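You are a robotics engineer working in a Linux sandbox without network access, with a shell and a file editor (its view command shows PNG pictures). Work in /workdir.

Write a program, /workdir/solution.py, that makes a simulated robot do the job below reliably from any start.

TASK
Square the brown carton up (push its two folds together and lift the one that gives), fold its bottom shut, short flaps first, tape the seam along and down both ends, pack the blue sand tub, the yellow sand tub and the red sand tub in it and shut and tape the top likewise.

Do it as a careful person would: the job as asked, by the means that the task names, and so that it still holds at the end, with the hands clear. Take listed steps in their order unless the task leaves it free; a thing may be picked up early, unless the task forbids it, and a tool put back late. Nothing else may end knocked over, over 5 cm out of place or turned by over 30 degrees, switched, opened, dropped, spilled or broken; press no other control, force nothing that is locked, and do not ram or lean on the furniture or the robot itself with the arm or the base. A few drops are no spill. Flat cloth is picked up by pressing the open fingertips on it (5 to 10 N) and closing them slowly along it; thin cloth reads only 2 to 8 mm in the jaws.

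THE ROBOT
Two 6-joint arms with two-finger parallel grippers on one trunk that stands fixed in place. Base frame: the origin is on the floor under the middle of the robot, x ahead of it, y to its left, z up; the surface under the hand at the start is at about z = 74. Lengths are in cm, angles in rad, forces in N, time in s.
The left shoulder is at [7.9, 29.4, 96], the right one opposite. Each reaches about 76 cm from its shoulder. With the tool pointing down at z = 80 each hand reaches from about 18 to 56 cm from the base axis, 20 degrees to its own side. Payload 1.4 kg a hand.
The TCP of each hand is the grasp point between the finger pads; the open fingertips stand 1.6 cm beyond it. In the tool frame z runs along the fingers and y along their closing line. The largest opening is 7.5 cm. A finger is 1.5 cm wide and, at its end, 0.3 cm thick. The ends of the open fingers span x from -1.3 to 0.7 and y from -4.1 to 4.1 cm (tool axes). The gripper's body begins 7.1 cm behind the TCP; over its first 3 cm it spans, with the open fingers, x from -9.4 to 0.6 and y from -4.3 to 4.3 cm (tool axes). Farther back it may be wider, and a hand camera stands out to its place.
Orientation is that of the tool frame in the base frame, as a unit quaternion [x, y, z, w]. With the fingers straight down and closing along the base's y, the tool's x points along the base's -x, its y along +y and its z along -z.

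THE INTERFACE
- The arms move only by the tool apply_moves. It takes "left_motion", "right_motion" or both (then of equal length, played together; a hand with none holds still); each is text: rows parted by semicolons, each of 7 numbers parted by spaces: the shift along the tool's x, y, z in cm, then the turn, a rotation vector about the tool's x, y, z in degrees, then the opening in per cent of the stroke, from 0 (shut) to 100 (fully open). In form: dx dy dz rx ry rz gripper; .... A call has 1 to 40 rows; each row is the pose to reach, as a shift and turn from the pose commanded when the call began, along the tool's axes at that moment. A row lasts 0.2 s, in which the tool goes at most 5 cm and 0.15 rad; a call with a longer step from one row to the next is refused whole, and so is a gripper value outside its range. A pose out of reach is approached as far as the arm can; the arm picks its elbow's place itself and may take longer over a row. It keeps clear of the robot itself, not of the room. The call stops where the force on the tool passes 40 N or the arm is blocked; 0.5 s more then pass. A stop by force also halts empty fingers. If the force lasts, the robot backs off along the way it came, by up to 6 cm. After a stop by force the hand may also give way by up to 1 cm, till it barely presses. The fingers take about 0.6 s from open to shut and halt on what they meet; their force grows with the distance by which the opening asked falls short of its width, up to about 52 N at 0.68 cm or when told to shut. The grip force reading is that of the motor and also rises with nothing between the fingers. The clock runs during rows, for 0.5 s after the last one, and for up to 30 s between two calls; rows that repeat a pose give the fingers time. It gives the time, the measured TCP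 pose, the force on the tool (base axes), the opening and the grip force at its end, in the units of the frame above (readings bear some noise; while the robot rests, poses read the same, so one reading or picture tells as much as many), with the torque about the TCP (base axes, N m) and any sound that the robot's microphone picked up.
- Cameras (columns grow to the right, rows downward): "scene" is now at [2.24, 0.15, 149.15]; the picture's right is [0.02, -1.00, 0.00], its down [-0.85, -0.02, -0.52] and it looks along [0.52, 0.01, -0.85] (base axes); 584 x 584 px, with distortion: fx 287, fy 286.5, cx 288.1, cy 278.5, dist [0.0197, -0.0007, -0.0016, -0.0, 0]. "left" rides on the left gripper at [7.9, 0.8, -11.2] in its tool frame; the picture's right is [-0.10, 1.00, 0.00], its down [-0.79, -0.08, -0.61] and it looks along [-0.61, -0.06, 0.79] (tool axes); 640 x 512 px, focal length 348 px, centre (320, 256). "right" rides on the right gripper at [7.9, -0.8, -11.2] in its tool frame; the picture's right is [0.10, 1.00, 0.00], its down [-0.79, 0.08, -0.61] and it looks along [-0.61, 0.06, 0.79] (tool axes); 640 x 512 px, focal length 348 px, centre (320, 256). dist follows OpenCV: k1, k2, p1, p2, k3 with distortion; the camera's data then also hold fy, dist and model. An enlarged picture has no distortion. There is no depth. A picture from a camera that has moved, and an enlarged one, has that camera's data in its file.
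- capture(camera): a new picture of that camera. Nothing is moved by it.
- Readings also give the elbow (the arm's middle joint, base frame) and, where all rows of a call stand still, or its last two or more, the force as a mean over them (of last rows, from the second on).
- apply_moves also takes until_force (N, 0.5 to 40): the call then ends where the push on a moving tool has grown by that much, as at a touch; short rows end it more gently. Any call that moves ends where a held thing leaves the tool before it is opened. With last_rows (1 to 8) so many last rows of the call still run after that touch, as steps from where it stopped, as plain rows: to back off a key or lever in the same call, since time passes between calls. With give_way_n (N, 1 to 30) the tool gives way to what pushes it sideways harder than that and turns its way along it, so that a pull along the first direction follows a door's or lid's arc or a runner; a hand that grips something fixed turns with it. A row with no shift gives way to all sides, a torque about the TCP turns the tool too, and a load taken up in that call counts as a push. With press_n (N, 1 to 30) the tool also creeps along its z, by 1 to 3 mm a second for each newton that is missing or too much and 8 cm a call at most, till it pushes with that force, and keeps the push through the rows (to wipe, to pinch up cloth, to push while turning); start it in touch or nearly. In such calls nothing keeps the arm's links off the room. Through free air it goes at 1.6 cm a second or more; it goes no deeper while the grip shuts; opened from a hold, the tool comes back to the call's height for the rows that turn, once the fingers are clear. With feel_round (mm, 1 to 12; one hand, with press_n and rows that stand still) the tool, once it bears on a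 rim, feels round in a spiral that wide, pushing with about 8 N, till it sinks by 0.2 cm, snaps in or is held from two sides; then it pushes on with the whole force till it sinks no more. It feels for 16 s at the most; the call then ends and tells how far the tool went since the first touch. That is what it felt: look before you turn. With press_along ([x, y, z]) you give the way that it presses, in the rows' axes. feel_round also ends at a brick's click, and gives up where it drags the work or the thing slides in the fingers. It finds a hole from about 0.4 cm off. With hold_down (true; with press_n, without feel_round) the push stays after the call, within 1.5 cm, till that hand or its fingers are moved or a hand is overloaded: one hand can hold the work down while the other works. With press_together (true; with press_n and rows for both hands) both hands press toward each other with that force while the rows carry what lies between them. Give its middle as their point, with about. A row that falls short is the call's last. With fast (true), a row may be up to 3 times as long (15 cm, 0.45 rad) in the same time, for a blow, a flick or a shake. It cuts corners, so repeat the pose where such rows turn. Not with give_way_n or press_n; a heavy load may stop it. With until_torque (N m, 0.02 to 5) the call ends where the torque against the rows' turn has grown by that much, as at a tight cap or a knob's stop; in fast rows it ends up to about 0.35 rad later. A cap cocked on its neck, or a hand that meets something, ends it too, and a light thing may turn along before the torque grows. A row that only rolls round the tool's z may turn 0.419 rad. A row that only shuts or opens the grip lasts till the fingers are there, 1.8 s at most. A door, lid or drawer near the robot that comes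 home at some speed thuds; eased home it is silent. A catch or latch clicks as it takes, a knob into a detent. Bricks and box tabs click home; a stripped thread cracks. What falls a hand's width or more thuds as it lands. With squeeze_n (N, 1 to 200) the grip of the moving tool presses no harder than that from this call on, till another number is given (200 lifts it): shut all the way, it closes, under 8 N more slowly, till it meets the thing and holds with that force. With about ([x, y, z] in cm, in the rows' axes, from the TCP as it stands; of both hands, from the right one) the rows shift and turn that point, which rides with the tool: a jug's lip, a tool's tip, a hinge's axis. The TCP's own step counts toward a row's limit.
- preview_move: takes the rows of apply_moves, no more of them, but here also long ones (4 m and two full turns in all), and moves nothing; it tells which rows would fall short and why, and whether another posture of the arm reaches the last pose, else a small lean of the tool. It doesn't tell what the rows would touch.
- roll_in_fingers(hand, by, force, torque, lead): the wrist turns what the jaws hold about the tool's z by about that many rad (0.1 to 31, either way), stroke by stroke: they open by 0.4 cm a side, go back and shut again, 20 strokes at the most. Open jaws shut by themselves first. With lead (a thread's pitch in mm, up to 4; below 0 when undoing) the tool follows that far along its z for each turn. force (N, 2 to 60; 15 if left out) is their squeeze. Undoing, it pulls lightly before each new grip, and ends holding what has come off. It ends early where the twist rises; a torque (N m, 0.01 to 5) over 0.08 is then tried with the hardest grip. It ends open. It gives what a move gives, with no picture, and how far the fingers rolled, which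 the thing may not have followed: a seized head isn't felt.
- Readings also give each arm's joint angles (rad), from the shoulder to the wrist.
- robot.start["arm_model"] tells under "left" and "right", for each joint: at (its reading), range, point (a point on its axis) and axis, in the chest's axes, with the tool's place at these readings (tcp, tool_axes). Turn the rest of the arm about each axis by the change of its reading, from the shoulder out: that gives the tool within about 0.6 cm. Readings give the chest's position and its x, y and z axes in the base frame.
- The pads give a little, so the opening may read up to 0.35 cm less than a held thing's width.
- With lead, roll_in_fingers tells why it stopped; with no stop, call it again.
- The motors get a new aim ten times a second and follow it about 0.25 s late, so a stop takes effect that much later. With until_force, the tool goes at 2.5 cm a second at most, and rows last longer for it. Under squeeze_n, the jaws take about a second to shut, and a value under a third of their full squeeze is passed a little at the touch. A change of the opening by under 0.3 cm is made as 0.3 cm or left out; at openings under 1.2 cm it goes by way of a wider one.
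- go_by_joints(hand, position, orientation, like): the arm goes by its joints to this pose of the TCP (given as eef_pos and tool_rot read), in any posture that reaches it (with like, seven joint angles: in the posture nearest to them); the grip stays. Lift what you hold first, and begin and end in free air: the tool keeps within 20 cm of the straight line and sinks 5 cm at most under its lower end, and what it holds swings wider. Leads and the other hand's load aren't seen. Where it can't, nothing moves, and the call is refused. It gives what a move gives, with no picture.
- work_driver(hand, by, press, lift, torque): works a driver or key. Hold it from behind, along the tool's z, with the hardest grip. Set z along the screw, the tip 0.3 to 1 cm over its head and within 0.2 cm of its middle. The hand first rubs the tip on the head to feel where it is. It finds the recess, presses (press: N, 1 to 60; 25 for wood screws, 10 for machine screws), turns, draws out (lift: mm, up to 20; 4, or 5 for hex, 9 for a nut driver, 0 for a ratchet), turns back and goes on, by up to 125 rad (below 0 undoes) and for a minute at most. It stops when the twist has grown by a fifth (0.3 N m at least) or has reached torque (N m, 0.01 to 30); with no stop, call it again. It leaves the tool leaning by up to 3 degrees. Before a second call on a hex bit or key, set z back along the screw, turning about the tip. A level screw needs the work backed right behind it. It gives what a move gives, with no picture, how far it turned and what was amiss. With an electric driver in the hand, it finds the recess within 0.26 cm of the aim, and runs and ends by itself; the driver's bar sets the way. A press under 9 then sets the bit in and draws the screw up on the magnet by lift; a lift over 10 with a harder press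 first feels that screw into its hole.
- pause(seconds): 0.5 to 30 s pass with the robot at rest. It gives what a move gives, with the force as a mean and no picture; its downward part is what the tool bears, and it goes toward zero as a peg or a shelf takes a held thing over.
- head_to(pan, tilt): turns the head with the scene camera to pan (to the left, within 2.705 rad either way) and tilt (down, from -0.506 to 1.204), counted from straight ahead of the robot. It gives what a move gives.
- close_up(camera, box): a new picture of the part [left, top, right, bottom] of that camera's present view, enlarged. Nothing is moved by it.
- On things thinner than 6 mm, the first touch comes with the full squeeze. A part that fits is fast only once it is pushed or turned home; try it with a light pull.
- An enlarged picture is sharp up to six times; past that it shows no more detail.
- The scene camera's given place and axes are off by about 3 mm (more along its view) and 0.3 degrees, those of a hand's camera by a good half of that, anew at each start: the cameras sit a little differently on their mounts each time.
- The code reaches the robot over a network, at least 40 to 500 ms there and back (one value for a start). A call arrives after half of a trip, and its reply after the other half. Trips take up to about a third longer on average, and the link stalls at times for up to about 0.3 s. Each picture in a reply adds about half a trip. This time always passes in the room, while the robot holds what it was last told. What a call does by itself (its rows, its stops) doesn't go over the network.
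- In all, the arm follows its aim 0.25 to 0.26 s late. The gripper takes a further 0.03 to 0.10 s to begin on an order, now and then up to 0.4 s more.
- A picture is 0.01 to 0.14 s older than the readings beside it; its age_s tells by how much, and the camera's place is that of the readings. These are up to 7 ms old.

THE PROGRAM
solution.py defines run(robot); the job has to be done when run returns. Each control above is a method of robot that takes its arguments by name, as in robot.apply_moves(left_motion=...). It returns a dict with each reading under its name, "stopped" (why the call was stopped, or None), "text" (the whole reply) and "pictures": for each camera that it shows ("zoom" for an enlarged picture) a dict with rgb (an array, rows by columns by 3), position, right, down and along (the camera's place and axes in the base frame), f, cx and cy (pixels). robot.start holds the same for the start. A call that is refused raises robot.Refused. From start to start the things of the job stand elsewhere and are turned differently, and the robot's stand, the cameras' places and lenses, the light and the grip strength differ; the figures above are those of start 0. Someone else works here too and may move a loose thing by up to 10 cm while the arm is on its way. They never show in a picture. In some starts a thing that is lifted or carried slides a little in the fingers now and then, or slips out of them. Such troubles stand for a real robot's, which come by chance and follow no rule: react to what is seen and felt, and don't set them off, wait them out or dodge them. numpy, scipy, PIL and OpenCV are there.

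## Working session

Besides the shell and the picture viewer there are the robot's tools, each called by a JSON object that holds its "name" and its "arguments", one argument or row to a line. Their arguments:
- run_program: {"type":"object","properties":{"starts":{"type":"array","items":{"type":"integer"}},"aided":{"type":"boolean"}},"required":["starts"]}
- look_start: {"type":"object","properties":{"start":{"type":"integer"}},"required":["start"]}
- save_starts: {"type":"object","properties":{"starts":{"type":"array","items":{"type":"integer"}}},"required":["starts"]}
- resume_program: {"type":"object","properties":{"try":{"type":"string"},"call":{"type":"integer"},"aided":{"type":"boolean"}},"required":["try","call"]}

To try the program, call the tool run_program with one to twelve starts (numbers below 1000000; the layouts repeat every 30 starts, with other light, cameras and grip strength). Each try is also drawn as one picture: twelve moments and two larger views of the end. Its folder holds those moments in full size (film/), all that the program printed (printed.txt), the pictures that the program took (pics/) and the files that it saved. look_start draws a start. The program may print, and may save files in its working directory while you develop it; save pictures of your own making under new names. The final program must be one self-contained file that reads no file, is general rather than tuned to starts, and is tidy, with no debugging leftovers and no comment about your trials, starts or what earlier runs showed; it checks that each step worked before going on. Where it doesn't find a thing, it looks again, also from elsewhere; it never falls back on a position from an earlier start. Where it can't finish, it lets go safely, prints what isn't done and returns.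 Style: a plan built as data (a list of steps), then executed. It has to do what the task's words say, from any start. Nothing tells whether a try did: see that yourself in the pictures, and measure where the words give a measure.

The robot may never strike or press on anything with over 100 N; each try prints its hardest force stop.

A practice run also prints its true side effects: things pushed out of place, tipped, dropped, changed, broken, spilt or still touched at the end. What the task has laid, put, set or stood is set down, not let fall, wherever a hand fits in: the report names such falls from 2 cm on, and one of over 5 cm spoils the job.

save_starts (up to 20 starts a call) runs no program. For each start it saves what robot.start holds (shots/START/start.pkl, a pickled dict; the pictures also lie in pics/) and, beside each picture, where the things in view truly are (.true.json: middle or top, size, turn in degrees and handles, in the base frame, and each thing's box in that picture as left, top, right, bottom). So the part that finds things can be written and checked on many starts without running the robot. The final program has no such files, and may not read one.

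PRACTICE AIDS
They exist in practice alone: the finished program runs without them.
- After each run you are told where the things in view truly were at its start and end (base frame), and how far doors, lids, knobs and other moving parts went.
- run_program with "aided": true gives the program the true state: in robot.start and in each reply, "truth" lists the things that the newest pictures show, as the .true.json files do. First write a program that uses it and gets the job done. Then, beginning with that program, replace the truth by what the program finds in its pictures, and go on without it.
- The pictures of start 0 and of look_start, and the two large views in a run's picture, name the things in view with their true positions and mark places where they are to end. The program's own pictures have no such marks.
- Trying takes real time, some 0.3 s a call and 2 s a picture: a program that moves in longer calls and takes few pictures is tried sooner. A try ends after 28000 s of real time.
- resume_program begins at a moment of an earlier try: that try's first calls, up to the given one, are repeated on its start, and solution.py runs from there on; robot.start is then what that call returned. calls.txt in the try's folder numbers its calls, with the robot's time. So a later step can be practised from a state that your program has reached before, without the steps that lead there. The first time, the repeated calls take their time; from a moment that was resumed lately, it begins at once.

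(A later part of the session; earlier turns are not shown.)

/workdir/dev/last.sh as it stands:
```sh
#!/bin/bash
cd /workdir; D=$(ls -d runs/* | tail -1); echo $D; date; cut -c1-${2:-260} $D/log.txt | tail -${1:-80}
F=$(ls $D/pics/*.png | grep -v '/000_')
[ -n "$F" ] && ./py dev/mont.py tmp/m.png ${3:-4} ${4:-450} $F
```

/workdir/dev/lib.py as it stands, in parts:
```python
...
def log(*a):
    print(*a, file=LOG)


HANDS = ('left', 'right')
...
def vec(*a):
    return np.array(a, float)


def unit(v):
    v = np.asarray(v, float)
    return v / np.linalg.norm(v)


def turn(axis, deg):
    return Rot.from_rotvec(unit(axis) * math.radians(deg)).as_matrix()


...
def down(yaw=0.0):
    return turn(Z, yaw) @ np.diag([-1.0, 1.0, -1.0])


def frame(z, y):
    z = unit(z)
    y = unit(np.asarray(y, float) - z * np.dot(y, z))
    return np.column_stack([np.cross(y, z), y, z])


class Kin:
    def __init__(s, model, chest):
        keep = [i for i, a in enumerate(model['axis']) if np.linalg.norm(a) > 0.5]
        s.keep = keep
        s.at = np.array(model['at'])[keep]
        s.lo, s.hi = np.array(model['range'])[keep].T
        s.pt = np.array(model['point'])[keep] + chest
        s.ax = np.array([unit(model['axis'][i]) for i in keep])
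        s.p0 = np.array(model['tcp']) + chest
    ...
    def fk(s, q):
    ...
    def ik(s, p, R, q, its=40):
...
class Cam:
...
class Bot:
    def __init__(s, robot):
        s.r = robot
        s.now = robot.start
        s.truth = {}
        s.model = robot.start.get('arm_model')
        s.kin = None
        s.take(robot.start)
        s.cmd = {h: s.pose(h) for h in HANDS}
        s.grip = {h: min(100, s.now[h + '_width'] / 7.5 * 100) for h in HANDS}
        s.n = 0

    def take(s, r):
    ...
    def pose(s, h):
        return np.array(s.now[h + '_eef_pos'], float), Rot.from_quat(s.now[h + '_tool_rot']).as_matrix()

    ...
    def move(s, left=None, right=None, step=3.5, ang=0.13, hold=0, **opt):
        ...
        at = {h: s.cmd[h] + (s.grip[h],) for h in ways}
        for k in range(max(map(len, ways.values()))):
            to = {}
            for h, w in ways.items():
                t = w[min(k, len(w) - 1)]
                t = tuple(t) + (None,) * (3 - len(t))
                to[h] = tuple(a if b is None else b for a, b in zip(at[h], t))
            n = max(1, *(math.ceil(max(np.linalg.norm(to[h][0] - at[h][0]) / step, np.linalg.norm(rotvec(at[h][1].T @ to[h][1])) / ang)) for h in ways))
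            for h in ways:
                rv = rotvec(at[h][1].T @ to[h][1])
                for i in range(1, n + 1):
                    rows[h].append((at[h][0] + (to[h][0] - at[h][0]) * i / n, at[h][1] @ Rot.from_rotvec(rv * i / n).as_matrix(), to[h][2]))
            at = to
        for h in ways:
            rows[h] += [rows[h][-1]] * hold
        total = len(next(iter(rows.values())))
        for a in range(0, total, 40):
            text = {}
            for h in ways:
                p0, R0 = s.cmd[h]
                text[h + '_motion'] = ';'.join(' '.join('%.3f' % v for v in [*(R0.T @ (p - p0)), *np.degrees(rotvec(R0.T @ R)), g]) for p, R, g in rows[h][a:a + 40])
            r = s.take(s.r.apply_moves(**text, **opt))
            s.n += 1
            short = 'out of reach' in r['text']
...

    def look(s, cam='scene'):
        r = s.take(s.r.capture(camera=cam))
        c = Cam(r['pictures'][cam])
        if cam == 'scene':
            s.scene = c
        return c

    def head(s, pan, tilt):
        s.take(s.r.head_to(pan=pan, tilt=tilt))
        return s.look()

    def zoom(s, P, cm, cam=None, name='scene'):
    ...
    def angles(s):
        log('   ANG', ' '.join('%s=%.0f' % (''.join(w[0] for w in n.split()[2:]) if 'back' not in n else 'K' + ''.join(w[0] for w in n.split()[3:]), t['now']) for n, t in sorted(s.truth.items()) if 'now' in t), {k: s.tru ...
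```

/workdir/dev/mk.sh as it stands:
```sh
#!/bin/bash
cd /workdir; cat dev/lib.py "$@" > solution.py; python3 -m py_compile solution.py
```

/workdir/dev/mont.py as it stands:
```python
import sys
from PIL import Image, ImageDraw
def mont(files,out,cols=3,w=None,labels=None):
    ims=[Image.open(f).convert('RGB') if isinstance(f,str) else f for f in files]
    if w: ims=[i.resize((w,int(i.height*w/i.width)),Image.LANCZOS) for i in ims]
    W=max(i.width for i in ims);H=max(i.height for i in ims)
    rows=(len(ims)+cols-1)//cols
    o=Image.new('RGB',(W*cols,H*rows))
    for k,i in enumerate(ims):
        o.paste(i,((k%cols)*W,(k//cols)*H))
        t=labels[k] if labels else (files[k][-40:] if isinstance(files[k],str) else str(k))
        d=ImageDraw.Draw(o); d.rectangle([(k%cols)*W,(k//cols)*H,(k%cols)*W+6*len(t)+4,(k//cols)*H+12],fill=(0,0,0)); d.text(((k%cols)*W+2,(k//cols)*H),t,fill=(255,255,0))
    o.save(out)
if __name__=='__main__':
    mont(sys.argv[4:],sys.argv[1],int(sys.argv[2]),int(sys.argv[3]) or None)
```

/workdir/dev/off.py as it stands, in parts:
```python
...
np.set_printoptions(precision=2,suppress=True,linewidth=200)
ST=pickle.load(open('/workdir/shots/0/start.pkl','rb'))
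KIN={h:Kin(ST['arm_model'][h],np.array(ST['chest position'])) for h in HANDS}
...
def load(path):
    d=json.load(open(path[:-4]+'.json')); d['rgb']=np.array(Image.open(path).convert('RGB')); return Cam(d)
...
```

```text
truly, parts that move: brown carton left bottom flap turns from 90 (shut) to 0 (open) degrees: 0 at the start, 0 to 0 on the way, 0 at the end; brown carton front bottom flap turns from 90 (shut) to 0 (open) degrees: 0 at the start, 0 to 0 on the way, 0 at the end; brown carton left wall turns from 90 (shut) to 0 (open) degrees: 2 at the start, 2 to 2 on the way, 2 at the end; brown carton back bottom flap turns from 90 (shut) to 0 (open) degrees: 0 at the start, 0 to 0 on the way, 0 at the end; brown carton back wall turns from 90 (shut) to 0 (open) degrees: 178 at the start, 178 to 178 on the way, 178 at the end; brown carton left top flap turns from 90 (shut) to 0 (open) degrees: 0 at the start, 0 to 0 on the way, 0 at the end; brown carton front top flap turns from 90 (shut) to 0 (open) degrees: 0 at the start, 0 to 0 on the way, 0 at the end; brown carton back top flap turns from 90 (shut) to 0 (open) degrees: 0 at the start, 0 to 0 on the way, 0 at the end

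start 10: the program ran to its end; ended at 4 s after 5 calls; force stops 0; side effects: none; picture: runs/007_start10/film.png
truly, at the start (base frame, cm): brown carton middle [41.4, -14.9, 74.2], turned -96.0 degrees; blue sand tub middle [43.2, 20.3, 76.5], turned -99.0 degrees; brown carton inside top [37.0, -14.4, 81.8], turned -96.0 degrees; yellow sand tub middle [47.5, 11.5, 76.5], turned -62.0 degrees; red sand tub middle [52.3, 20.1, 76.5], turned -93.0 degrees; brown carton left bottom flap middle [33.4, -10.5, 74.8], turned to 0.0 degrees (shut 90.0, open 0.0); brown carton front bottom flap middle [32.6, -13.9, 74.2], turned to 0.0 degrees (shut 90.0, open 0.0); brown carton left wall middle [41.8, -11.4, 74.8], turned to 2.0 degrees (shut 90.0, open 0.0); order tray middle [47.9, 16.3, 74.6], turned -81.0 degrees; brown carton back bottom flap middle [31.1, -28.9, 75.1], turned to 0.0 degrees (shut 90.0, open 0.0); brown carton left top flap middle [50.2, -12.2, 74.8], turned to 0.0 degrees (shut 90.0, open 0.0); brown carton front top flap middle [50.3, -15.8, 74.2], turned to 0.0 degrees (shut 90.0, open 0.0); brown carton back wall middle [39.9, -29.8, 75.1], turned to 178.0 degrees (shut 90.0, open 0.0); folded yellow t-shirt middle [46.8, 40.8, 77.1], turned -89.0 degrees; folded yellow t-shirt middle [47.9, 40.1, 75.0], turned -91.0 degrees; brown carton back top flap middle [48.7, -30.7, 75.1], turned to 0.0 degrees (shut 90.0, open 0.0)
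truly, at the end (base frame, cm): brown carton middle [41.4, -14.9, 74.2], turned -96.0 degrees; blue sand tub middle [43.2, 20.3, 76.5], turned -99.0 degrees; brown carton inside top [37.0, -14.4, 81.8], turned -96.0 degrees; yellow sand tub middle [47.5, 11.5, 76.5], turned -62.0 degrees; red sand tub middle [52.3, 20.1, 76.5], turned -93.0 degrees; brown carton right bottom flap middle [31.1, -32.4, 74.4], turned to -0.0 degrees (shut 90.0, open 0.0); brown carton back bottom flap middle [31.1, -28.9, 75.1], turned to 0.0 degrees (shut 90.0, open 0.0); brown carton right wall middle [39.5, -33.3, 74.4], turned to 2.0 degrees (shut 90.0, open 0.0); folded yellow t-shirt middle [46.8, 40.8, 77.1], turned -89.0 degrees; brown carton back wall middle [39.9, -29.8, 75.1], turned to 178.0 degrees (shut 90.0, open 0.0); folded yellow t-shirt middle [47.9, 40.1, 75.0], turned -91.0 degrees; red tape gun middle [51.2, -51.1, 76.9], turned -11.0 degrees; brown carton back top flap middle [48.7, -30.7, 75.1], turned to 0.0 degrees (shut 90.0, open 0.0); tea towel middle [47.7, -68.9, 76.1], its own corners [[36.5, -69.5, 74.1], [45.6, -73.7, 74.1], [60.5, -71.2, 74.1], [46.2, -71.6, 79.9]], 20% lying open; brown carton front bottom flap middle [32.6, -13.9, 74.2], turned to 0.0 degrees (shut 90.0, open 0.0)
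truly, parts that move: brown carton left bottom flap turns from 90 (shut) to 0 (open) degrees: 0 at the start, 0 to 0 on the way, 0 at the end; brown carton front bottom flap turns from 90 (shut) to 0 (open) degrees: 0 at the start, 0 to 0 on the way, 0 at the end; brown carton left wall turns from 90 (shut) to 0 (open) degrees: 2 at the start, 2 to 2 on the way, 2 at the end; brown carton back bottom flap turns from 90 (shut) to 0 (open) degrees: 0 at the start, 0 to 0 on the way, 0 at the end; brown carton left top flap turns from 90 (shut) to 0 (open) degrees: 0 at the start, 0 to 0 on the way, 0 at the end; brown carton front top flap turns from 90 (shut) to 0 (open) degrees: 0 at the start, 0 to 0 on the way, 0 at the end; brown carton back wall turns from 90 (shut) to 0 (open) degrees: 178 at the start, 178 to 178 on the way, 178 at the end; brown carton back top flap turns from 90 (shut) to 0 (open) degrees: 0 at the start, 0 to 0 on the way, 0 at the end

start 11: the program ran to its end; ended at 4 s after 5 calls; force stops 0; side effects: none; picture: runs/007_start11/film.png
truly, at the start (base frame, cm): blue sand tub middle [47.7, 8.3, 76.5], turned -96.0 degrees; brown carton inside top [42.8, -21.9, 81.8], turned -97.0 degrees; yellow sand tub middle [52.6, -0.2, 76.5], turned -58.0 degrees; red sand tub middle [56.9, 8.7, 76.5], turned -89.0 degrees; brown carton left bottom flap middle [39.2, -18.0, 74.8], turned to 0.0 degrees (shut 90.0, open 0.0); brown carton front bottom flap middle [38.4, -21.4, 74.2], turned to 0.0 degrees (shut 90.0, open 0.0); brown carton left wall middle [47.7, -18.9, 74.8], turned to 2.0 degrees (shut 90.0, open 0.0); brown carton back bottom flap middle [36.7, -36.3, 75.1], turned to 0.0 degrees (shut 90.0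, open 0.0); folded yellow t-shirt middle [51.8, 30.8, 77.1], turned -89.0 degrees; brown carton back wall middle [45.6, -37.3, 75.1], turned to 178.0 degrees (shut 90.0, open 0.0); folded yellow t-shirt middle [52.9, 30.1, 75.0], turned -91.0 degrees; brown carton left top flap middle [56.1, -19.9, 74.8], turned to 0.0 degrees (shut 90.0, open 0.0); brown carton front top flap middle [56.1, -23.4, 74.2], turned to 0.0 degrees (shut 90.0, open 0.0); order tray middle [52.7, 4.6, 74.6], turned -77.0 degrees; brown carton back top flap middle [54.4, -38.3, 75.1], turned to 0.0 degrees (shut 90.0, open 0.0)
truly, at the end (base frame, cm): blue sand tub middle [47.7, 8.3, 76.5], turned -96.0 degrees; brown carton inside top [42.8, -21.9, 81.8], turned -97.0 degrees; yellow sand tub middle [52.6, -0.2, 76.5], turned -58.0 degrees; red sand tub middle [56.9, 8.7, 76.5], turned -89.0 degrees; brown carton right bottom flap middle [36.7, -39.8, 74.4], turned to -0.0 degrees (shut 90.0, open 0.0); brown carton back bottom flap middle [36.7, -36.3, 75.1], turned to 0.0 degrees (shut 90.0, open 0.0); brown carton back wall middle [45.6, -37.3, 75.1], turned to 178.0 degrees (shut 90.0, open 0.0); brown carton front bottom flap middle [38.4, -21.4, 74.2], turned to 0.0 degrees (shut 90.0, open 0.0); folded yellow t-shirt middle [51.8, 30.8, 77.1], turned -89.0 degrees; brown carton left bottom flap middle [39.2, -18.0, 74.8], turned to 0.0 degrees (shut 90.0, open 0.0); folded yellow t-shirt middle [52.9, 30.1, 75.0], turned -91.0 degrees; brown carton back top flap middle [54.4, -38.3, 75.1], turned to 0.0 degrees (shut 90.0, open 0.0)
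truly, parts that move: brown carton left bottom flap turns from 90 (shut) to 0 (open) degrees: 0 at the start, 0 to 0 on the way, 0 at the end; brown carton front bottom flap turns from 90 (shut) to 0 (open) degrees: 0 at the start, 0 to 0 on the way, 0 at the end; brown carton left wall turns from 90 (shut) to 0 (open) degrees: 2 at the start, 2 to 2 on the way, 2 at the end; brown carton back bottom flap turns from 90 (shut) to 0 (open) degrees: 0 at the start, 0 to 0 on the way, 0 at the end; brown carton back wall turns from 90 (shut) to 0 (open) degrees: 178 at the start, 178 to 178 on the way, 178 at the end; brown carton left top flap turns from 90 (shut) to 0 (open) degrees: 0 at the start, 0 to 0 on the way, 0 at the end; brown carton front top flap turns from 90 (shut) to 0 (open) degrees: 0 at the start, 0 to 0 on the way, 0 at the end; brown carton back top flap turns from 90 (shut) to 0 (open) degrees: 0 at the start, 0 to 0 on the way, 0 at the end
```

```bash
cd /workdir; head -1 runs/007_start*/log.txt | grep -v '^$' | paste - - | cut -c1-110; ./py dev/mont.py tmp/m.png 4 400 $(for i in 1 2 3 4 5 6 9 11; do ls runs/007_start$i/pics/*scene.png | tail -1; done)
```

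```text
==> runs/007_start0/log.txt <==	[34.61 18.85 95.27] [31.99 -9.42 95.26]
==> runs/007_start1/log.txt <==	[34.76 49.86 95.25] [ 34.27 -19.22  95.26]
==> runs/007_start10/log.txt <==	[35.8  16.89 95.25] [ 31.67 -10.39  95.26]
==> runs/007_start11/log.txt <==	[ 28.64  42.73 101.37] [ 29.22 -16.16 101.52]
==> runs/007_start2/log.txt <==	[34.17 50.65 95.36] [ 37.55 -24.02  95.23]
==> runs/007_start3/log.txt <==	[33.85 50.93 95.36] [ 30.41 -13.64 100.5 ]
==> runs/007_start4/log.txt <==	[ 27.08  44.99 100.02] [ 30.14 -14.36  97.79]
==> runs/007_start5/log.txt <==	[ 27.53  18.92 101.66] [26.46 -6.41 99.32]
==> runs/007_start6/log.txt <==	[31.16 11.84 95.29] [ 33.58 -20.83  95.28]
==> runs/007_start7/log.txt <==	[34.27 50.54 95.31] [ 36.15 -16.19  95.21]
==> runs/007_start8/log.txt <==	[31.65 54.01 95.37] [ 31.01 -12.32  98.27]
==> runs/007_start9/log.txt <==	[28.79 42.4  97.07] [ 33.75 -20.23  95.25]
```

View /workdir/tmp/m.png

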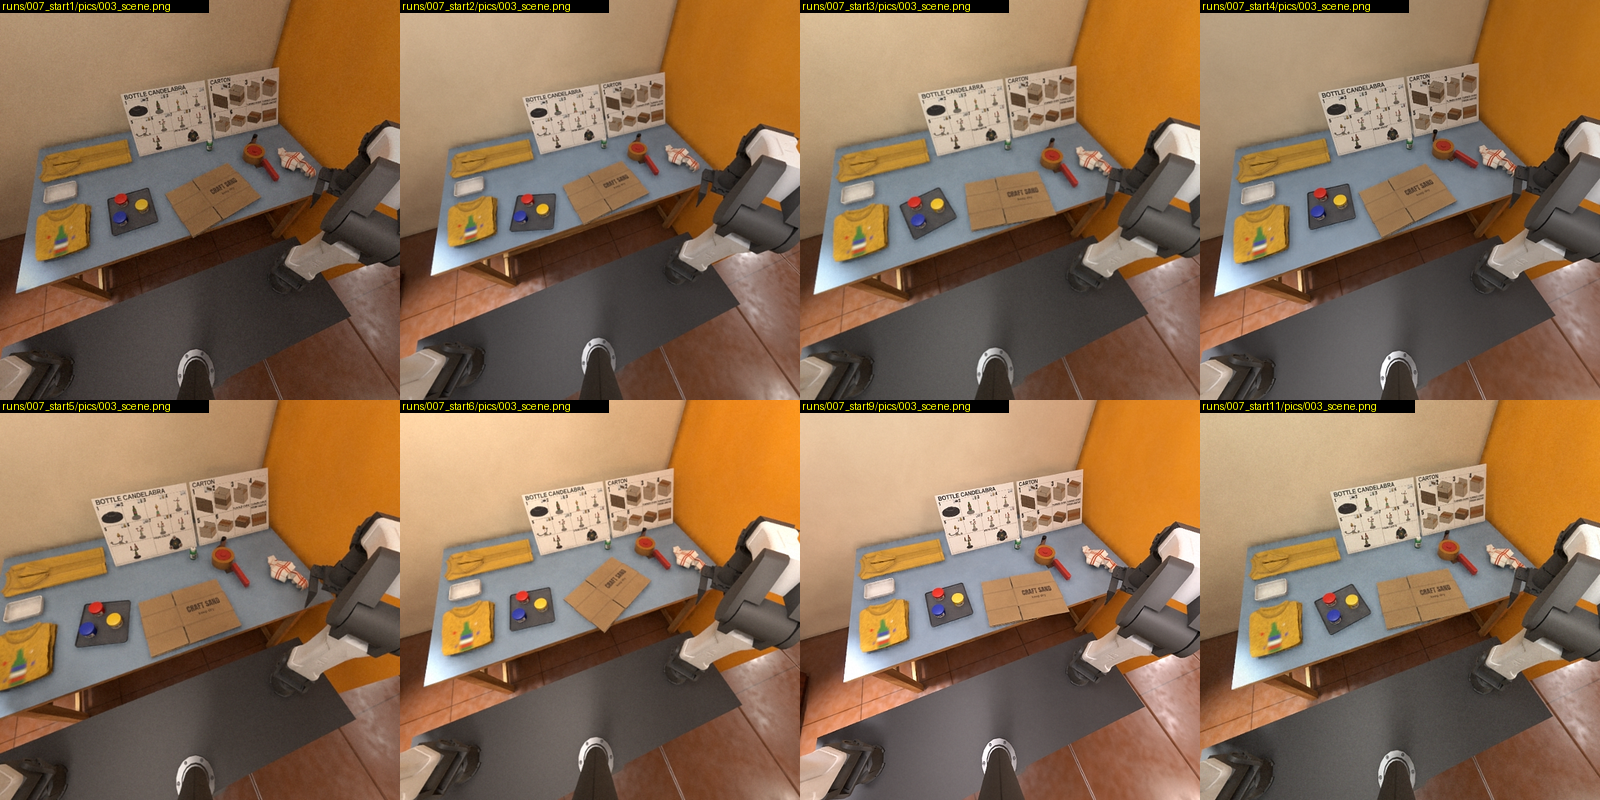

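```bash
cd /workdir; ./py - <<'E'
import pickle
st=pickle.load(open('shots/0/start.pkl','rb'))
s=open('dev/lib.py').read()
s=s.replace("class Kin:","ARM0 = %r\n\n\nclass Kin:"%st['arm_model'])
s=s.replace("""        s.model = robot.start.get('arm_model')
        s.kin = None
""","""        model = robot.start.get('arm_model', ARM0)
        s.kin = {h: Kin(model[h], vec(0, 0, 96)) for h in HANDS}
""")
s=s.replace("""        total = len(next""","""        for h in ways:
            q = s.q(h)
            for i, (p, R, g) in enumerate(rows[h]):
                q, m = s.kin[h].ik(p, R, q)
                if m < 0.0:
                    log('UNREACHABLE', h, i, len(rows[h]), np.round(p, 1), np.round(q, 2), round(m, 3))
                    raise RuntimeError('unreachable')
        total = len(next""")
s+='''

def at(P, R, q):
    return P - R @ np.asarray(q, float)
'''
open('dev/lib.py','w').write(s)
E
cat > tmp/e.py <<'E'


def run(robot):
    b = Bot(robot)
    t = b.truth['brown carton left wall']
    w = -unit(vec(*t['axis'][:2], 0)); u = np.cross(w, Z); O = vec(*t['centre'][:2], 74) + 3.45 * u
    yaw = math.degrees(math.atan2(w[1], w[0]))
    RL = turn(u, 20) @ turn(w, -15) @ down(yaw); RR = turn(u, 25) @ turn(w, 30) @ down(yaw)
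    RL2 = turn(u, 20) @ turn(w, -45) @ down(yaw)
    tipL = vec(0, 0, 1.6); tipR = vec(0, -3.75, 1.6)
    b.head(-0.4, 1.0)
    PL = O - 12.7 * u; PR = O + 28 * u
    b.move(left=(at(PL + 10 * Z, RL, tipL), RL, 0), right=(at(PR + 8 * Z, RR, tipR), RR, 100))
    b.move(left=(at(PL - 1 * Z, RL, tipL), RL), right=(at(PR - 1 * Z, RR, tipR), RR), step=1.5)
    b.look(); b.zoom(O + 7 * u, 28)
    PL = O - 10.8 * u; PR = O + 24.5 * u
    b.move(left=(at(PL - 0.8 * Z, RL, tipL), RL), right=(at(PR - 0.3 * Z, RR, tipR), RR), step=0.7)
    b.angles(); b.look('right'); b.angles()
    C = O + 11 * u + 0.2 * Z
    Q = vec(0, -3.75, 0)
    def arc(a, r=13.5):
        return (at(C + r * (math.cos(math.radians(a)) * u + math.sin(math.radians(a)) * Z), RR, Q), RR)
    a0 = 5
    for a1 in (20, 45, 70, 90, 110):
        b.move(right=[arc(a) for a in np.arange(a0 + 5, a1 + 1, 5)], step=1.5)
        a0 = a1
        b.angles()
        if a1 == 45:
            b.move(left=(at(PL - 0.8 * Z, RL2, tipL), RL2))
        if a1 in (20, 70, 110):
            b.zoom(O + 7 * u, 28); b.angles()
    b.move(right=[arc(90, 15), arc(70, 17), arc(60, 22)], step=1.5)
    b.zoom(O + 7 * u, 28); b.angles()
    b.take(robot.pause(seconds=10)); b.angles()
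E
dev/mk.sh tmp/e.py
```

```text
(no output)
```

{"name": "run_program", "arguments": {
  "starts": [28],
  "aided": true
}}

```text
start 28: the program ran to its end; ended at 37 s after 20 calls; force stops 0; side effects: yellow tub is still touched; picture: runs/008_start28/film.png
truly, at the start (base frame, cm): brown carton middle [51.5, -16.0, 74.2], turned -90.0 degrees; blue sand tub middle [49.5, 13.7, 76.5], turned -109.0 degrees; brown carton inside top [47.0, -16.0, 81.8], turned -90.0 degrees; yellow sand tub middle [52.3, 4.3, 76.5], turned -71.0 degrees; red sand tub middle [58.5, 12.0, 76.5], turned -102.0 degrees; brown carton left bottom flap middle [43.0, -12.5, 74.8], turned to 0.0 degrees (shut 90.0, open 0.0); brown carton front bottom flap middle [42.6, -16.0, 74.2], turned to 0.0 degrees (shut 90.0, open 0.0); brown carton back bottom flap middle [42.6, -31.0, 75.1], turned to 0.0 degrees (shut 90.0, open 0.0); brown carton left wall middle [51.5, -12.5, 74.8], turned to 2.0 degrees (shut 90.0, open 0.0); brown carton back wall middle [51.5, -31.0, 75.1], turned to 178.0 degrees (shut 90.0, open 0.0); brown carton left top flap middle [60.0, -12.5, 74.8], turned to 0.0 degrees (shut 90.0, open 0.0); brown carton front top flap middle [60.4, -16.0, 74.2], turned to 0.0 degrees (shut 90.0, open 0.0); folded yellow t-shirt middle [51.8, 35.8, 77.1], turned -89.0 degrees; folded yellow t-shirt middle [52.9, 35.1, 75.0], turned -91.0 degrees; brown carton back top flap middle [60.4, -31.0, 75.1], turned to 0.0 degrees (shut 90.0, open 0.0); order tray middle [53.5, 9.0, 74.6], turned -90.0 degrees
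truly, at the end (base frame, cm): brown carton middle [51.8, -15.4, 74.2], turned -92.0 degrees; blue sand tub middle [49.5, 13.7, 76.5], turned -109.0 degrees; brown carton inside top [47.3, -15.2, 81.8], turned -92.0 degrees; yellow sand tub middle [54.4, 3.6, 76.5], turned -68.0 degrees; red sand tub middle [58.5, 12.0, 76.5], turned -102.0 degrees; brown carton left wall middle [51.9, -11.8, 74.8], turned to 2.0 degrees (shut 90.0, open 0.0); brown carton left top flap middle [60.4, -12.2, 74.8], turned to 0.0 degrees (shut 90.0, open 0.0); brown carton left bottom flap middle [43.4, -11.5, 74.8], turned to 0.0 degrees (shut 90.0, open 0.0); order tray middle [53.5, 9.0, 74.6], turned -90.0 degrees; brown carton front top flap middle [60.6, -15.7, 74.2], turned to 0.0 degrees (shut 90.0, open 0.0); brown carton front bottom flap middle [42.9, -15.0, 74.2], turned to 0.0 degrees (shut 90.0, open 0.0); brown carton back wall middle [51.2, -30.3, 75.1], turned to 178.0 degrees (shut 90.0, open 0.0); brown carton back bottom flap middle [42.3, -30.0, 75.1], turned to 0.0 degrees (shut 90.0, open 0.0); brown carton back top flap middle [60.1, -30.7, 75.1], turned to 0.0 degrees (shut 90.0, open 0.0); red tape gun middle [56.0, -54.0, 76.9], turned 5.0 degrees; green fabric paint middle [78.0, -37.0, 77.9], turned -90.0 degrees
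truly, parts that move: brown carton left bottom flap turns from 90 (shut) to 0 (open) degrees: 0 at the start, 0 to 0 on the way, 0 at the end; brown carton front bottom flap turns from 90 (shut) to 0 (open) degrees: 0 at the start, 0 to 0 on the way, 0 at the end; brown carton back bottom flap turns from 90 (shut) to 0 (open) degrees: 0 at the start, 0 to 0 on the way, 0 at the end; brown carton left wall turns from 90 (shut) to 0 (open) degrees: 2 at the start, 2 to 2 on the way, 2 at the end; brown carton back wall turns from 90 (shut) to 0 (open) degrees: 178 at the start, 178 to 178 on the way, 178 at the end; brown carton left top flap turns from 90 (shut) to 0 (open) degrees: 0 at the start, 0 to 0 on the way, 0 at the end; brown carton front top flap turns from 90 (shut) to 0 (open) degrees: 0 at the start, 0 to 0 on the way, 0 at the end; brown carton back top flap turns from 90 (shut) to 0 (open) degrees: 0 at the start, 0 to 0 on the way, 0 at the end
```

```bash
/workdir/dev/last.sh
```

```text
runs/008_start28
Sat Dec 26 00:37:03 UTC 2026
t6 l goal [51.  -2.8 85.5] err [-0.02 -0.12 -0.12] [0.1 0.  0.1] F [-10.0, 7.2, -0.8] w 0.0
t6 r goal [ 50.1 -41.5  85. ] err [ 0.11 -0.14  0.22] [-0.3 -0.1  0. ] F [6.5, -3.6, 0.1] w 7.5
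t8 l goal [51.  -2.8 74.5] err [ 0.19 -0.02  2.27] [-0.4  0.   0.1] F [0.1, -0.9, 6.7] w 0.0
t8 r goal [ 50.1 -41.5  76. ] err [ 0.08 -0.25  1.59] [-0.3 -0.5 -0.1] F [0.3, 0.3, 7.1] w 7.48
t11 l goal [51.  -4.7 74.7] err [0.07 1.39 2.01] [1.9 0.8 0.5] F [-6.3, 6.5, 7.6] w 0.0
t11 r goal [ 50.1 -38.   76.7] err [ 0.55 -2.19  0.79] [-3.9 -1.1 -1.7] F [1.6, -4.9, 3.1] w 7.5
   ANG Kbf=0 Ktf=0 Kw=178 fbf=0 ftf=0 lbf=0 ltf=0 lw=2 {'centre': [51.5, -16.0, 74.2], 'yaw': -90.0, 'tilt': 0}
   ANG Kbf=0 Ktf=0 Kw=178 fbf=0 ftf=0 lbf=0 ltf=0 lw=2 rbf=-0 rtf=-0 rw=2 {'centre': [51.5, -16.0, 74.2], 'yaw': -90.0, 'tilt': 0}
t13 r goal [ 50.7 -36.4  80.5] err [-0.01 -0.32 -0.45] [-1.1  0.2 -0.2] F [3.7, -1.6, -1.2] w 7.5
   ANG Kbf=0 Ktf=0 Kw=178 fbf=0 ftf=0 lbf=0 ltf=0 lw=2 rbf=-0 rtf=-0 rw=2 {'centre': [51.2, -13.6, 74.2], 'yaw': -89.0, 'tilt': 0}
   ANG Kbf=0 Ktf=0 Kw=178 fbf=0 ftf=0 lbf=0 ltf=0 lw=2 rbf=-0 rtf=-0 rw=2 {'centre': [51.2, -13.6, 74.2], 'yaw': -89.0, 'tilt': 0}
t15 r goal [ 50.7 -33.2  85.4] err [ 0.18 -0.14 -0.23] [ 0.  -0.1 -0. ] F [5.7, -2.0, -0.7] w 7.5
   ANG Kbf=0 Ktf=0 Kw=178 fbf=0 ftf=0 lbf=0 ltf=0 lw=2 rbf=-0 rtf=-0 rw=2 {'centre': [51.2, -13.6, 74.2], 'yaw': -89.0, 'tilt': 0}
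t17 l goal [51.1 -4.  74.3] err [ 1.43 -0.75  3.8 ] [-3.1 -3.3 -0.3] F [-7.5, 4.0, 11.4] w 0.0
t19 r goal [ 50.7 -28.3  88.6] err [-0.12 -0.06 -0.26] [0.2 0.2 0.1] F [-1.0, 0.7, -0.2] w 7.5
   ANG Kbf=0 Ktf=0 Kw=178 fbf=0 ftf=0 lbf=0 ltf=0 lw=2 rbf=-0 rtf=-0 rw=2 {'centre': [51.8, -15.4, 74.2], 'yaw': -92.0, 'tilt': 0}
   ANG Kbf=0 Ktf=0 Kw=178 fbf=0 ftf=0 lbf=0 ltf=0 lw=2 rbf=-0 rtf=-0 rw=2 {'centre': [51.8, -15.4, 74.2], 'yaw': -92.0, 'tilt': 0}
t21 r goal [ 50.7 -23.7  89.4] err [ 0.01 -0.05 -0.27] [0.2 0.2 0.1] F [4.7, -0.7, 0.6] w 7.5
   ANG Kbf=0 Ktf=0 Kw=178 fbf=0 ftf=0 lbf=0 ltf=0 lw=2 rbf=-0 rtf=-0 rw=2 {'centre': [51.8, -15.4, 74.2], 'yaw': -92.0, 'tilt': 0}
t22 r goal [ 50.7 -19.1  88.6] err [-0.11 -0.04 -0.12] [0.1 0.1 0.2] F [0.6, 0.8, 0.2] w 7.5
   ANG Kbf=0 Ktf=0 Kw=178 fbf=0 ftf=0 lbf=0 ltf=0 lw=2 rbf=-0 rtf=-0 rw=2 {'centre': [51.8, -15.4, 74.2], 'yaw': -92.0, 'tilt': 0}
   ANG Kbf=0 Ktf=0 Kw=178 fbf=0 ftf=0 lbf=0 ltf=0 lw=2 rbf=-0 rtf=-0 rw=2 {'centre': [51.8, -15.4, 74.2], 'yaw': -92.0, 'tilt': 0}
t26 r goal [ 50.7 -34.7  95. ] err [-0.02 -0.08  0.04] [-0.3 -0.1 -0.1] F [-9.4, 5.1, -3.0] w 7.5
   ANG Kbf=0 Ktf=0 Kw=178 fbf=0 ftf=0 lbf=0 ltf=0 lw=2 rbf=-0 rtf=-0 rw=2 {'centre': [51.8, -15.4, 74.2], 'yaw': -92.0, 'tilt': 0}
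   ANG Kbf=0 Ktf=0 Kw=178 fbf=0 ftf=0 lbf=0 ltf=0 lw=2 rbf=-0 rtf=-0 rw=2 {'centre': [51.8, -15.4, 74.2], 'yaw': -92.0, 'tilt': 0}
```

View /workdir/tmp/m.png

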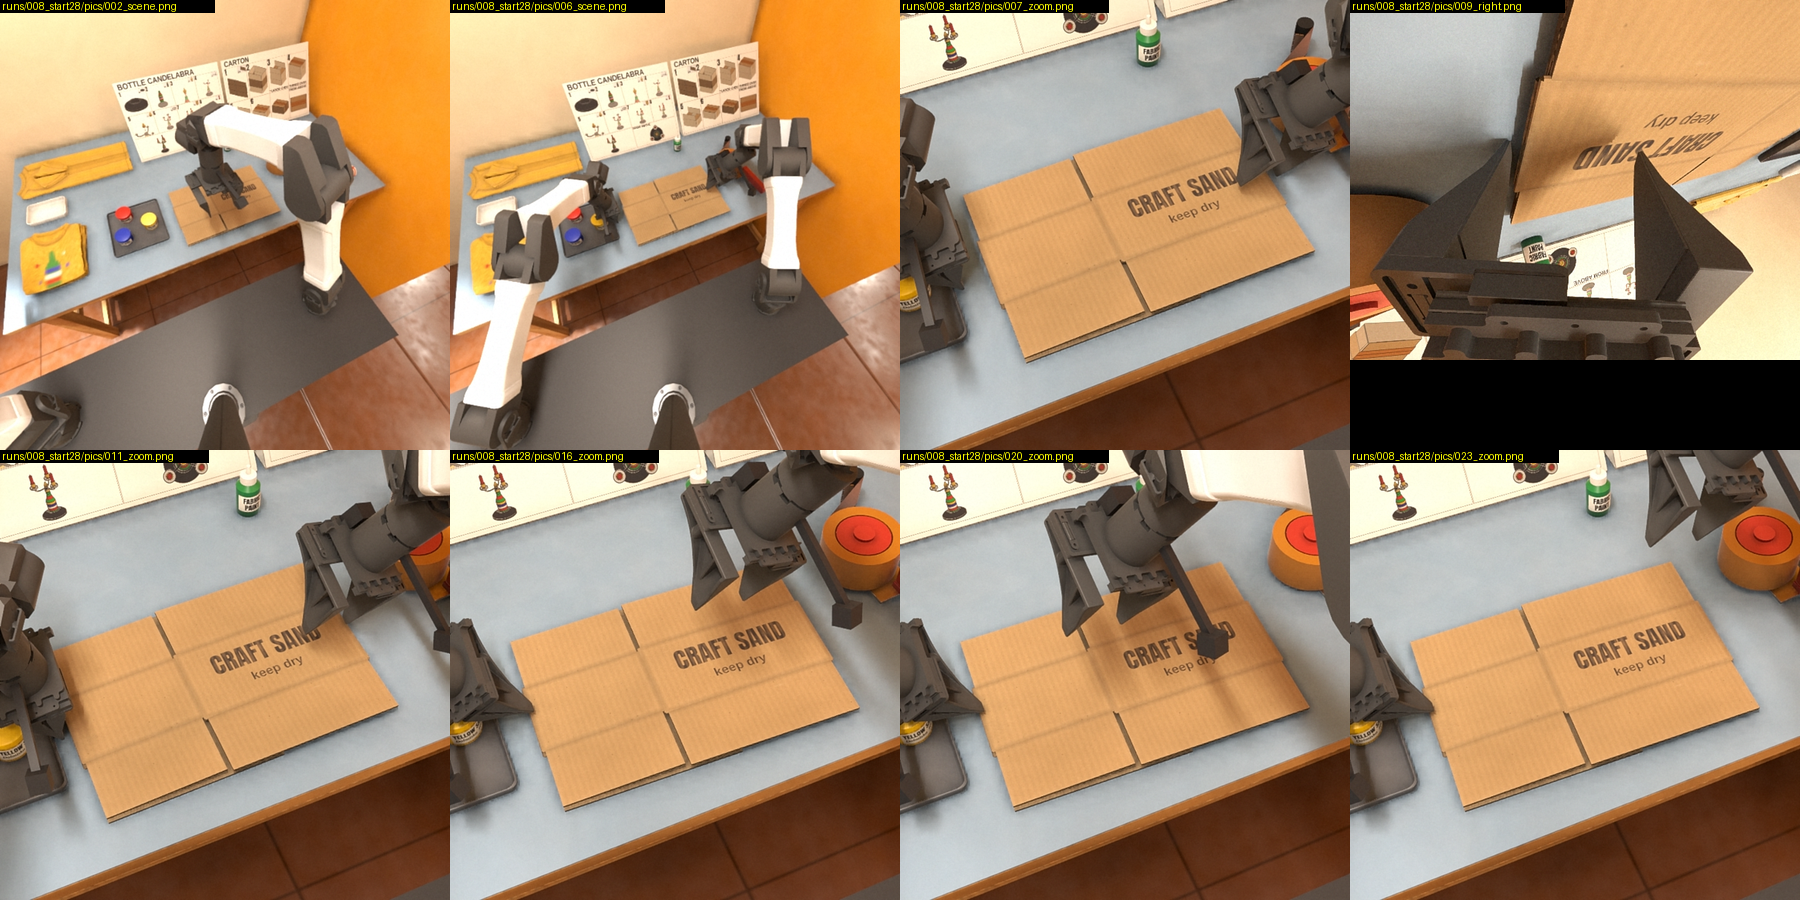

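```bash
cd /workdir; ./py - <<'E'
s=open('dev/lib.py').read()
s=s.replace("""    def look(s, cam='scene'):""","""    def solve(s, h, p, R):
        k = s.kin[h]
        side = 1 if h == 'right' else -1
        az = side * math.atan2(p[1] - k.pt[0][1], p[0] - k.pt[0][0])
        return max((k.ik(p, R, q) for q in (s.q(h), vec(az, 0.5, 1.6, 0.5, 1.57, 0))), key=lambda t: t[1] > 0)

    def jpath(s, h, p, R, g=None, n=12):
        k = s.kin[h]
        q0 = k.ik(*s.cmd[h], s.q(h))[0]
        q1, m = s.solve(h, p, R)
        if m < 0:
            raise RuntimeError('unreachable')
        n = max(1, int(np.abs(q1 - q0).max() / 0.25))
        return [k.fk(q0 + (q1 - q0) * i / n)[:2] + (g,) for i in range(1, n + 1)]

    def look(s, cam='scene'):""")
open('dev/lib.py','w').write(s)
E
cat > tmp/e.py <<'E'


def run(robot):
    b = Bot(robot)
    rng = np.random.default_rng(1)
    park = dict(left=(vec(20, 48, 98), down(45)), right=(vec(18, -48, 98), down(-45)))
    b.move(**park, step=4.5)
    c = b.head(-0.35, 0.95)
    C = vec(*b.truth['brown carton back wall']['centre']) + 7 * Y
    out = {'zoom': b.zoom(C, 27).__dict__, 'truth': dict(b.truth), 'views': [], 'model': robot.start['arm_model']}
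    for h in ('right', 'left'):
        n = 0
        while n < 22:
            p = vec(rng.uniform(25, 55), rng.uniform(-45, 0) if h == 'right' else rng.uniform(-15, 20), rng.uniform(86, 104))
            v = unit(C + vec(*rng.normal(0, 3, 2), 0) - p - 8 * Z)
            R = frame(v, turn(Z, rng.uniform(-110, 110)) @ Y) @ turn(Y, 15)
            if np.linalg.norm(C - p) < 18 or b.solve(h, p, R)[1] < 0.1:
                continue
            way = b.jpath(h, p, R)
            if min(w[0][2] for w in way) < 85 or min((w[0] + w[1] @ vec(9, 0, -11))[2] for w in way) < 85:
                continue
            b.move(**{h: way}, step=4.5, ang=0.145)
            cam = b.look(h)
            out['views'].append((h, cam.__dict__, b.q(h), b.pose(h), b.cmd[h]))
            n += 1
        b.move(**{h: b.jpath(h, *park[h])}, step=4.5)
    pickle.dump(out, open('cal.pkl', 'wb'))
E
dev/mk.sh tmp/e.py
```

```text
(no output)
```

{"name": "run_program", "arguments": {
  "starts": [28,5,3],
  "aided": true
}}

```text
start 28: the program ran to its end; ended at 175 s after 94 calls; force stops 0; side effects: none; picture: runs/009_start28/film.png
truly, at the start (base frame, cm): brown carton middle [51.5, -16.0, 74.2], turned -90.0 degrees; blue sand tub middle [49.5, 13.7, 76.5], turned -109.0 degrees; brown carton inside top [47.0, -16.0, 81.8], turned -90.0 degrees; yellow sand tub middle [52.3, 4.3, 76.5], turned -71.0 degrees; red sand tub middle [58.5, 12.0, 76.5], turned -102.0 degrees; brown carton left bottom flap middle [43.0, -12.5, 74.8], turned to 0.0 degrees (shut 90.0, open 0.0); brown carton front bottom flap middle [42.6, -16.0, 74.2], turned to 0.0 degrees (shut 90.0, open 0.0); brown carton back bottom flap middle [42.6, -31.0, 75.1], turned to 0.0 degrees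 (shut 90.0, open 0.0); brown carton left wall middle [51.5, -12.5, 74.8], turned to 2.0 degrees (shut 90.0, open 0.0); brown carton back wall middle [51.5, -31.0, 75.1], turned to 178.0 degrees (shut 90.0, open 0.0); brown carton left top flap middle [60.0, -12.5, 74.8], turned to 0.0 degrees (shut 90.0, open 0.0); brown carton front top flap middle [60.4, -16.0, 74.2], turned to 0.0 degrees (shut 90.0, open 0.0); folded yellow t-shirt middle [51.8, 35.8, 77.1], turned -89.0 degrees; folded yellow t-shirt middle [52.9, 35.1, 75.0], turned -91.0 degrees; brown carton back top flap middle [60.4, -31.0, 75.1], turned to 0.0 degrees (shut 90.0, open 0.0); order tray middle [53.5, 9.0, 74.6], turned -90.0 degrees
truly, at the end (base frame, cm): brown carton middle [51.5, -16.0, 74.2], turned -90.0 degrees; blue sand tub middle [47.5, 13.5, 76.5], turned -113.0 degrees; brown carton inside top [47.0, -16.0, 81.8], turned -90.0 degrees; yellow sand tub middle [52.3, 4.3, 76.5], turned -71.0 degrees; red sand tub middle [58.5, 12.0, 76.5], turned -102.0 degrees; brown carton right bottom flap middle [43.0, -34.5, 74.4], turned to -0.0 degrees (shut 90.0, open 0.0); brown carton back bottom flap middle [42.6, -31.0, 75.1], turned to 0.0 degrees (shut 90.0, open 0.0); folded yellow t-shirt middle [51.8, 35.8, 77.1], turned -89.0 degrees; folded yellow t-shirt middle [52.9, 35.1, 75.0], turned -91.0 degrees; brown carton back wall middle [51.5, -31.0, 75.1], turned to 178.0 degrees (shut 90.0, open 0.0)
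truly, parts that move: brown carton left bottom flap turns from 90 (shut) to 0 (open) degrees: 0 at the start, 0 to 0 on the way, 0 at the end; brown carton front bottom flap turns from 90 (shut) to 0 (open) degrees: 0 at the start, 0 to 0 on the way, 0 at the end; brown carton back bottom flap turns from 90 (shut) to 0 (open) degrees: 0 at the start, 0 to 0 on the way, 0 at the end; brown carton left wall turns from 90 (shut) to 0 (open) degrees: 2 at the start, 2 to 2 on the way, 2 at the end; brown carton back wall turns from 90 (shut) to 0 (open) degrees: 178 at the start, 178 to 178 on the way, 178 at the end; brown carton left top flap turns from 90 (shut) to 0 (open) degrees: 0 at the start, 0 to 0 on the way, 0 at the end; brown carton front top flap turns from 90 (shut) to 0 (open) degrees: 0 at the start, 0 to 0 on the way, 0 at the end; brown carton back top flap turns from 90 (shut) to 0 (open) degrees: 0 at the start, 0 to 0 on the way, 0 at the end

start 5: the program ran to its end; ended at 164 s after 94 calls; force stops 0; side effects: none; picture: runs/009_start5/film.png
truly, at the start (base frame, cm): brown carton middle [42.8, -6.4, 74.2], turned -90.0 degrees; blue sand tub middle [47.8, 23.9, 76.5], turned -122.0 degrees; brown carton inside top [38.3, -6.4, 81.8], turned -90.0 degrees; yellow sand tub middle [48.4, 14.1, 76.5], turned -85.0 degrees; red sand tub middle [56.2, 20.2, 76.5], turned -116.0 degrees; brown carton left bottom flap middle [34.3, -2.9, 74.8], turned to 0.0 degrees (shut 90.0, open 0.0); brown carton front bottom flap middle [33.9, -6.4, 74.2], turned to 0.0 degrees (shut 90.0, open 0.0); brown carton back bottom flap middle [34.0, -21.4, 75.1], turned to 0.0 degrees (shut 90.0, open 0.0); brown carton left wall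 middle [42.8, -2.9, 74.8], turned to 2.0 degrees (shut 90.0, open 0.0); brown carton back wall middle [42.9, -21.4, 75.1], turned to 178.0 degrees (shut 90.0, open 0.0); brown carton left top flap middle [51.3, -2.8, 74.8], turned to 0.0 degrees (shut 90.0, open 0.0); brown carton front top flap middle [51.7, -6.3, 74.2], turned to 0.0 degrees (shut 90.0, open 0.0); order tray middle [50.6, 18.4, 74.6], turned -104.0 degrees; brown carton back top flap middle [51.7, -21.3, 75.1], turned to 0.0 degrees (shut 90.0, open 0.0); folded yellow t-shirt middle [46.8, 45.8, 77.1], turned -89.0 degrees; folded yellow t-shirt middle [47.9, 45.1, 75.0], turned -91.0 degrees
truly, at the end (base frame, cm): brown carton middle [42.8, -6.4, 74.2], turned -90.0 degrees; blue sand tub middle [47.8, 23.9, 76.5], turned -122.0 degrees; brown carton inside top [38.3, -6.4, 81.8], turned -90.0 degrees; yellow sand tub middle [48.4, 14.1, 76.5], turned -85.0 degrees; red sand tub middle [56.2, 20.2, 76.5], turned -116.0 degrees; folded yellow t-shirt middle [46.8, 45.8, 77.1], turned -89.0 degrees; folded yellow t-shirt middle [47.9, 45.1, 75.0], turned -91.0 degrees; brown carton right bottom flap middle [34.4, -24.9, 74.4], turned to -0.0 degrees (shut 90.0, open 0.0); brown carton back bottom flap middle [34.0, -21.4, 75.1], turned to 0.0 degrees (shut 90.0, open 0.0); tea towel middle [47.7, -63.9, 76.1], its own corners [[36.5, -64.5, 74.1], [45.6, -68.7, 74.1], [60.5, -66.2, 74.1], [46.2, -66.6, 79.9]], 20% lying open; brown carton right wall middle [42.9, -24.9, 74.4], turned to 2.0 degrees (shut 90.0, open 0.0); brown carton back wall middle [42.9, -21.4, 75.1], turned to 178.0 degrees (shut 90.0, open 0.0)
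truly, parts that move: brown carton left bottom flap turns from 90 (shut) to 0 (open) degrees: 0 at the start, 0 to 0 on the way, 0 at the end; brown carton front bottom flap turns from 90 (shut) to 0 (open) degrees: 0 at the start, 0 to 0 on the way, 0 at the end; brown carton back bottom flap turns from 90 (shut) to 0 (open) degrees: 0 at the start, 0 to 0 on the way, 0 at the end; brown carton left wall turns from 90 (shut) to 0 (open) degrees: 2 at the start, 2 to 2 on the way, 2 at the end; brown carton back wall turns from 90 (shut) to 0 (open) degrees: 178 at the start, 178 to 178 on the way, 178 at the end; brown carton left top flap turns from 90 (shut) to 0 (open) degrees: 0 at the start, 0 to 0 on the way, 0 at the end; brown carton front top flap turns from 90 (shut) to 0 (open) degrees: 0 at the start, 0 to 0 on the way, 0 at the end; brown carton back top flap turns from 90 (shut) to 0 (open) degrees: 0 at the start, 0 to 0 on the way, 0 at the end

start 3: the program ran to its end; ended at 188 s after 94 calls; force stops 0; side effects: none; picture: runs/009_start3/film.png
truly, at the start (base frame, cm): blue sand tub middle [47.4, 14.1, 76.5], turned -96.0 degrees; brown carton inside top [43.6, -16.5, 81.8], turned -98.0 degrees; yellow sand tub middle [52.2, 5.6, 76.5], turned -58.0 degrees; red sand tub middle [56.6, 14.4, 76.5], turned -89.0 degrees; brown carton left bottom flap middle [40.1, -12.4, 74.8], turned to 0.0 degrees (shut 90.0, open 0.0); brown carton front bottom flap middle [39.2, -15.9, 74.2], turned to 0.0 degrees (shut 90.0, open 0.0); folded yellow t-shirt middle [51.8, 35.8, 77.1], turned -89.0 degrees; brown carton back bottom flap middle [37.0, -30.7, 75.1], turned to 0.0 degrees (shut 90.0, open 0.0); brown carton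 left wall middle [48.5, -13.7, 74.8], turned to 2.0 degrees (shut 90.0, open 0.0); folded yellow t-shirt middle [52.9, 35.1, 75.0], turned -91.0 degrees; brown carton back wall middle [45.8, -32.0, 75.1], turned to 178.0 degrees (shut 90.0, open 0.0); brown carton left top flap middle [56.9, -14.9, 74.8], turned to 0.0 degrees (shut 90.0, open 0.0); brown carton front top flap middle [56.8, -18.5, 74.2], turned to 0.0 degrees (shut 90.0, open 0.0); brown carton back top flap middle [54.6, -33.3, 75.1], turned to 0.0 degrees (shut 90.0, open 0.0); order tray middle [52.3, 10.4, 74.6], turned -77.0 degrees
truly, at the end (base frame, cm): brown carton middle [48.0, -17.2, 74.2], turned -98.0 degrees; blue sand tub middle [47.4, 14.1, 76.5], turned -96.0 degrees; brown carton inside top [43.6, -16.5, 81.8], turned -98.0 degrees; yellow sand tub middle [52.2, 5.6, 76.5], turned -58.0 degrees; red sand tub middle [56.6, 14.4, 76.5], turned -89.0 degrees; brown carton right bottom flap middle [36.9, -34.2, 74.4], turned to -0.0 degrees (shut 90.0, open 0.0); brown carton back bottom flap middle [37.0, -30.7, 75.1], turned to 0.0 degrees (shut 90.0, open 0.0); brown carton back wall middle [45.8, -32.0, 75.1], turned to 178.0 degrees (shut 90.0, open 0.0); folded yellow t-shirt middle [51.8, 35.8, 77.1], turned -89.0 degrees; folded yellow t-shirt middle [52.9, 35.1, 75.0], turned -91.0 degrees
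truly, parts that move: brown carton left bottom flap turns from 90 (shut) to 0 (open) degrees: 0 at the start, 0 to 0 on the way, 0 at the end; brown carton front bottom flap turns from 90 (shut) to 0 (open) degrees: 0 at the start, 0 to 0 on the way, 0 at the end; brown carton back bottom flap turns from 90 (shut) to 0 (open) degrees: 0 at the start, 0 to 0 on the way, 0 at the end; brown carton left wall turns from 90 (shut) to 0 (open) degrees: 2 at the start, 2 to 2 on the way, 2 at the end; brown carton back wall turns from 90 (shut) to 0 (open) degrees: 178 at the start, 178 to 178 on the way, 178 at the end; brown carton left top flap turns from 90 (shut) to 0 (open) degrees: 0 at the start, 0 to 0 on the way, 0 at the end; brown carton front top flap turns from 90 (shut) to 0 (open) degrees: 0 at the start, 0 to 0 on the way, 0 at the end; brown carton back top flap turns from 90 (shut) to 0 (open) degrees: 0 at the start, 0 to 0 on the way, 0 at the end
```

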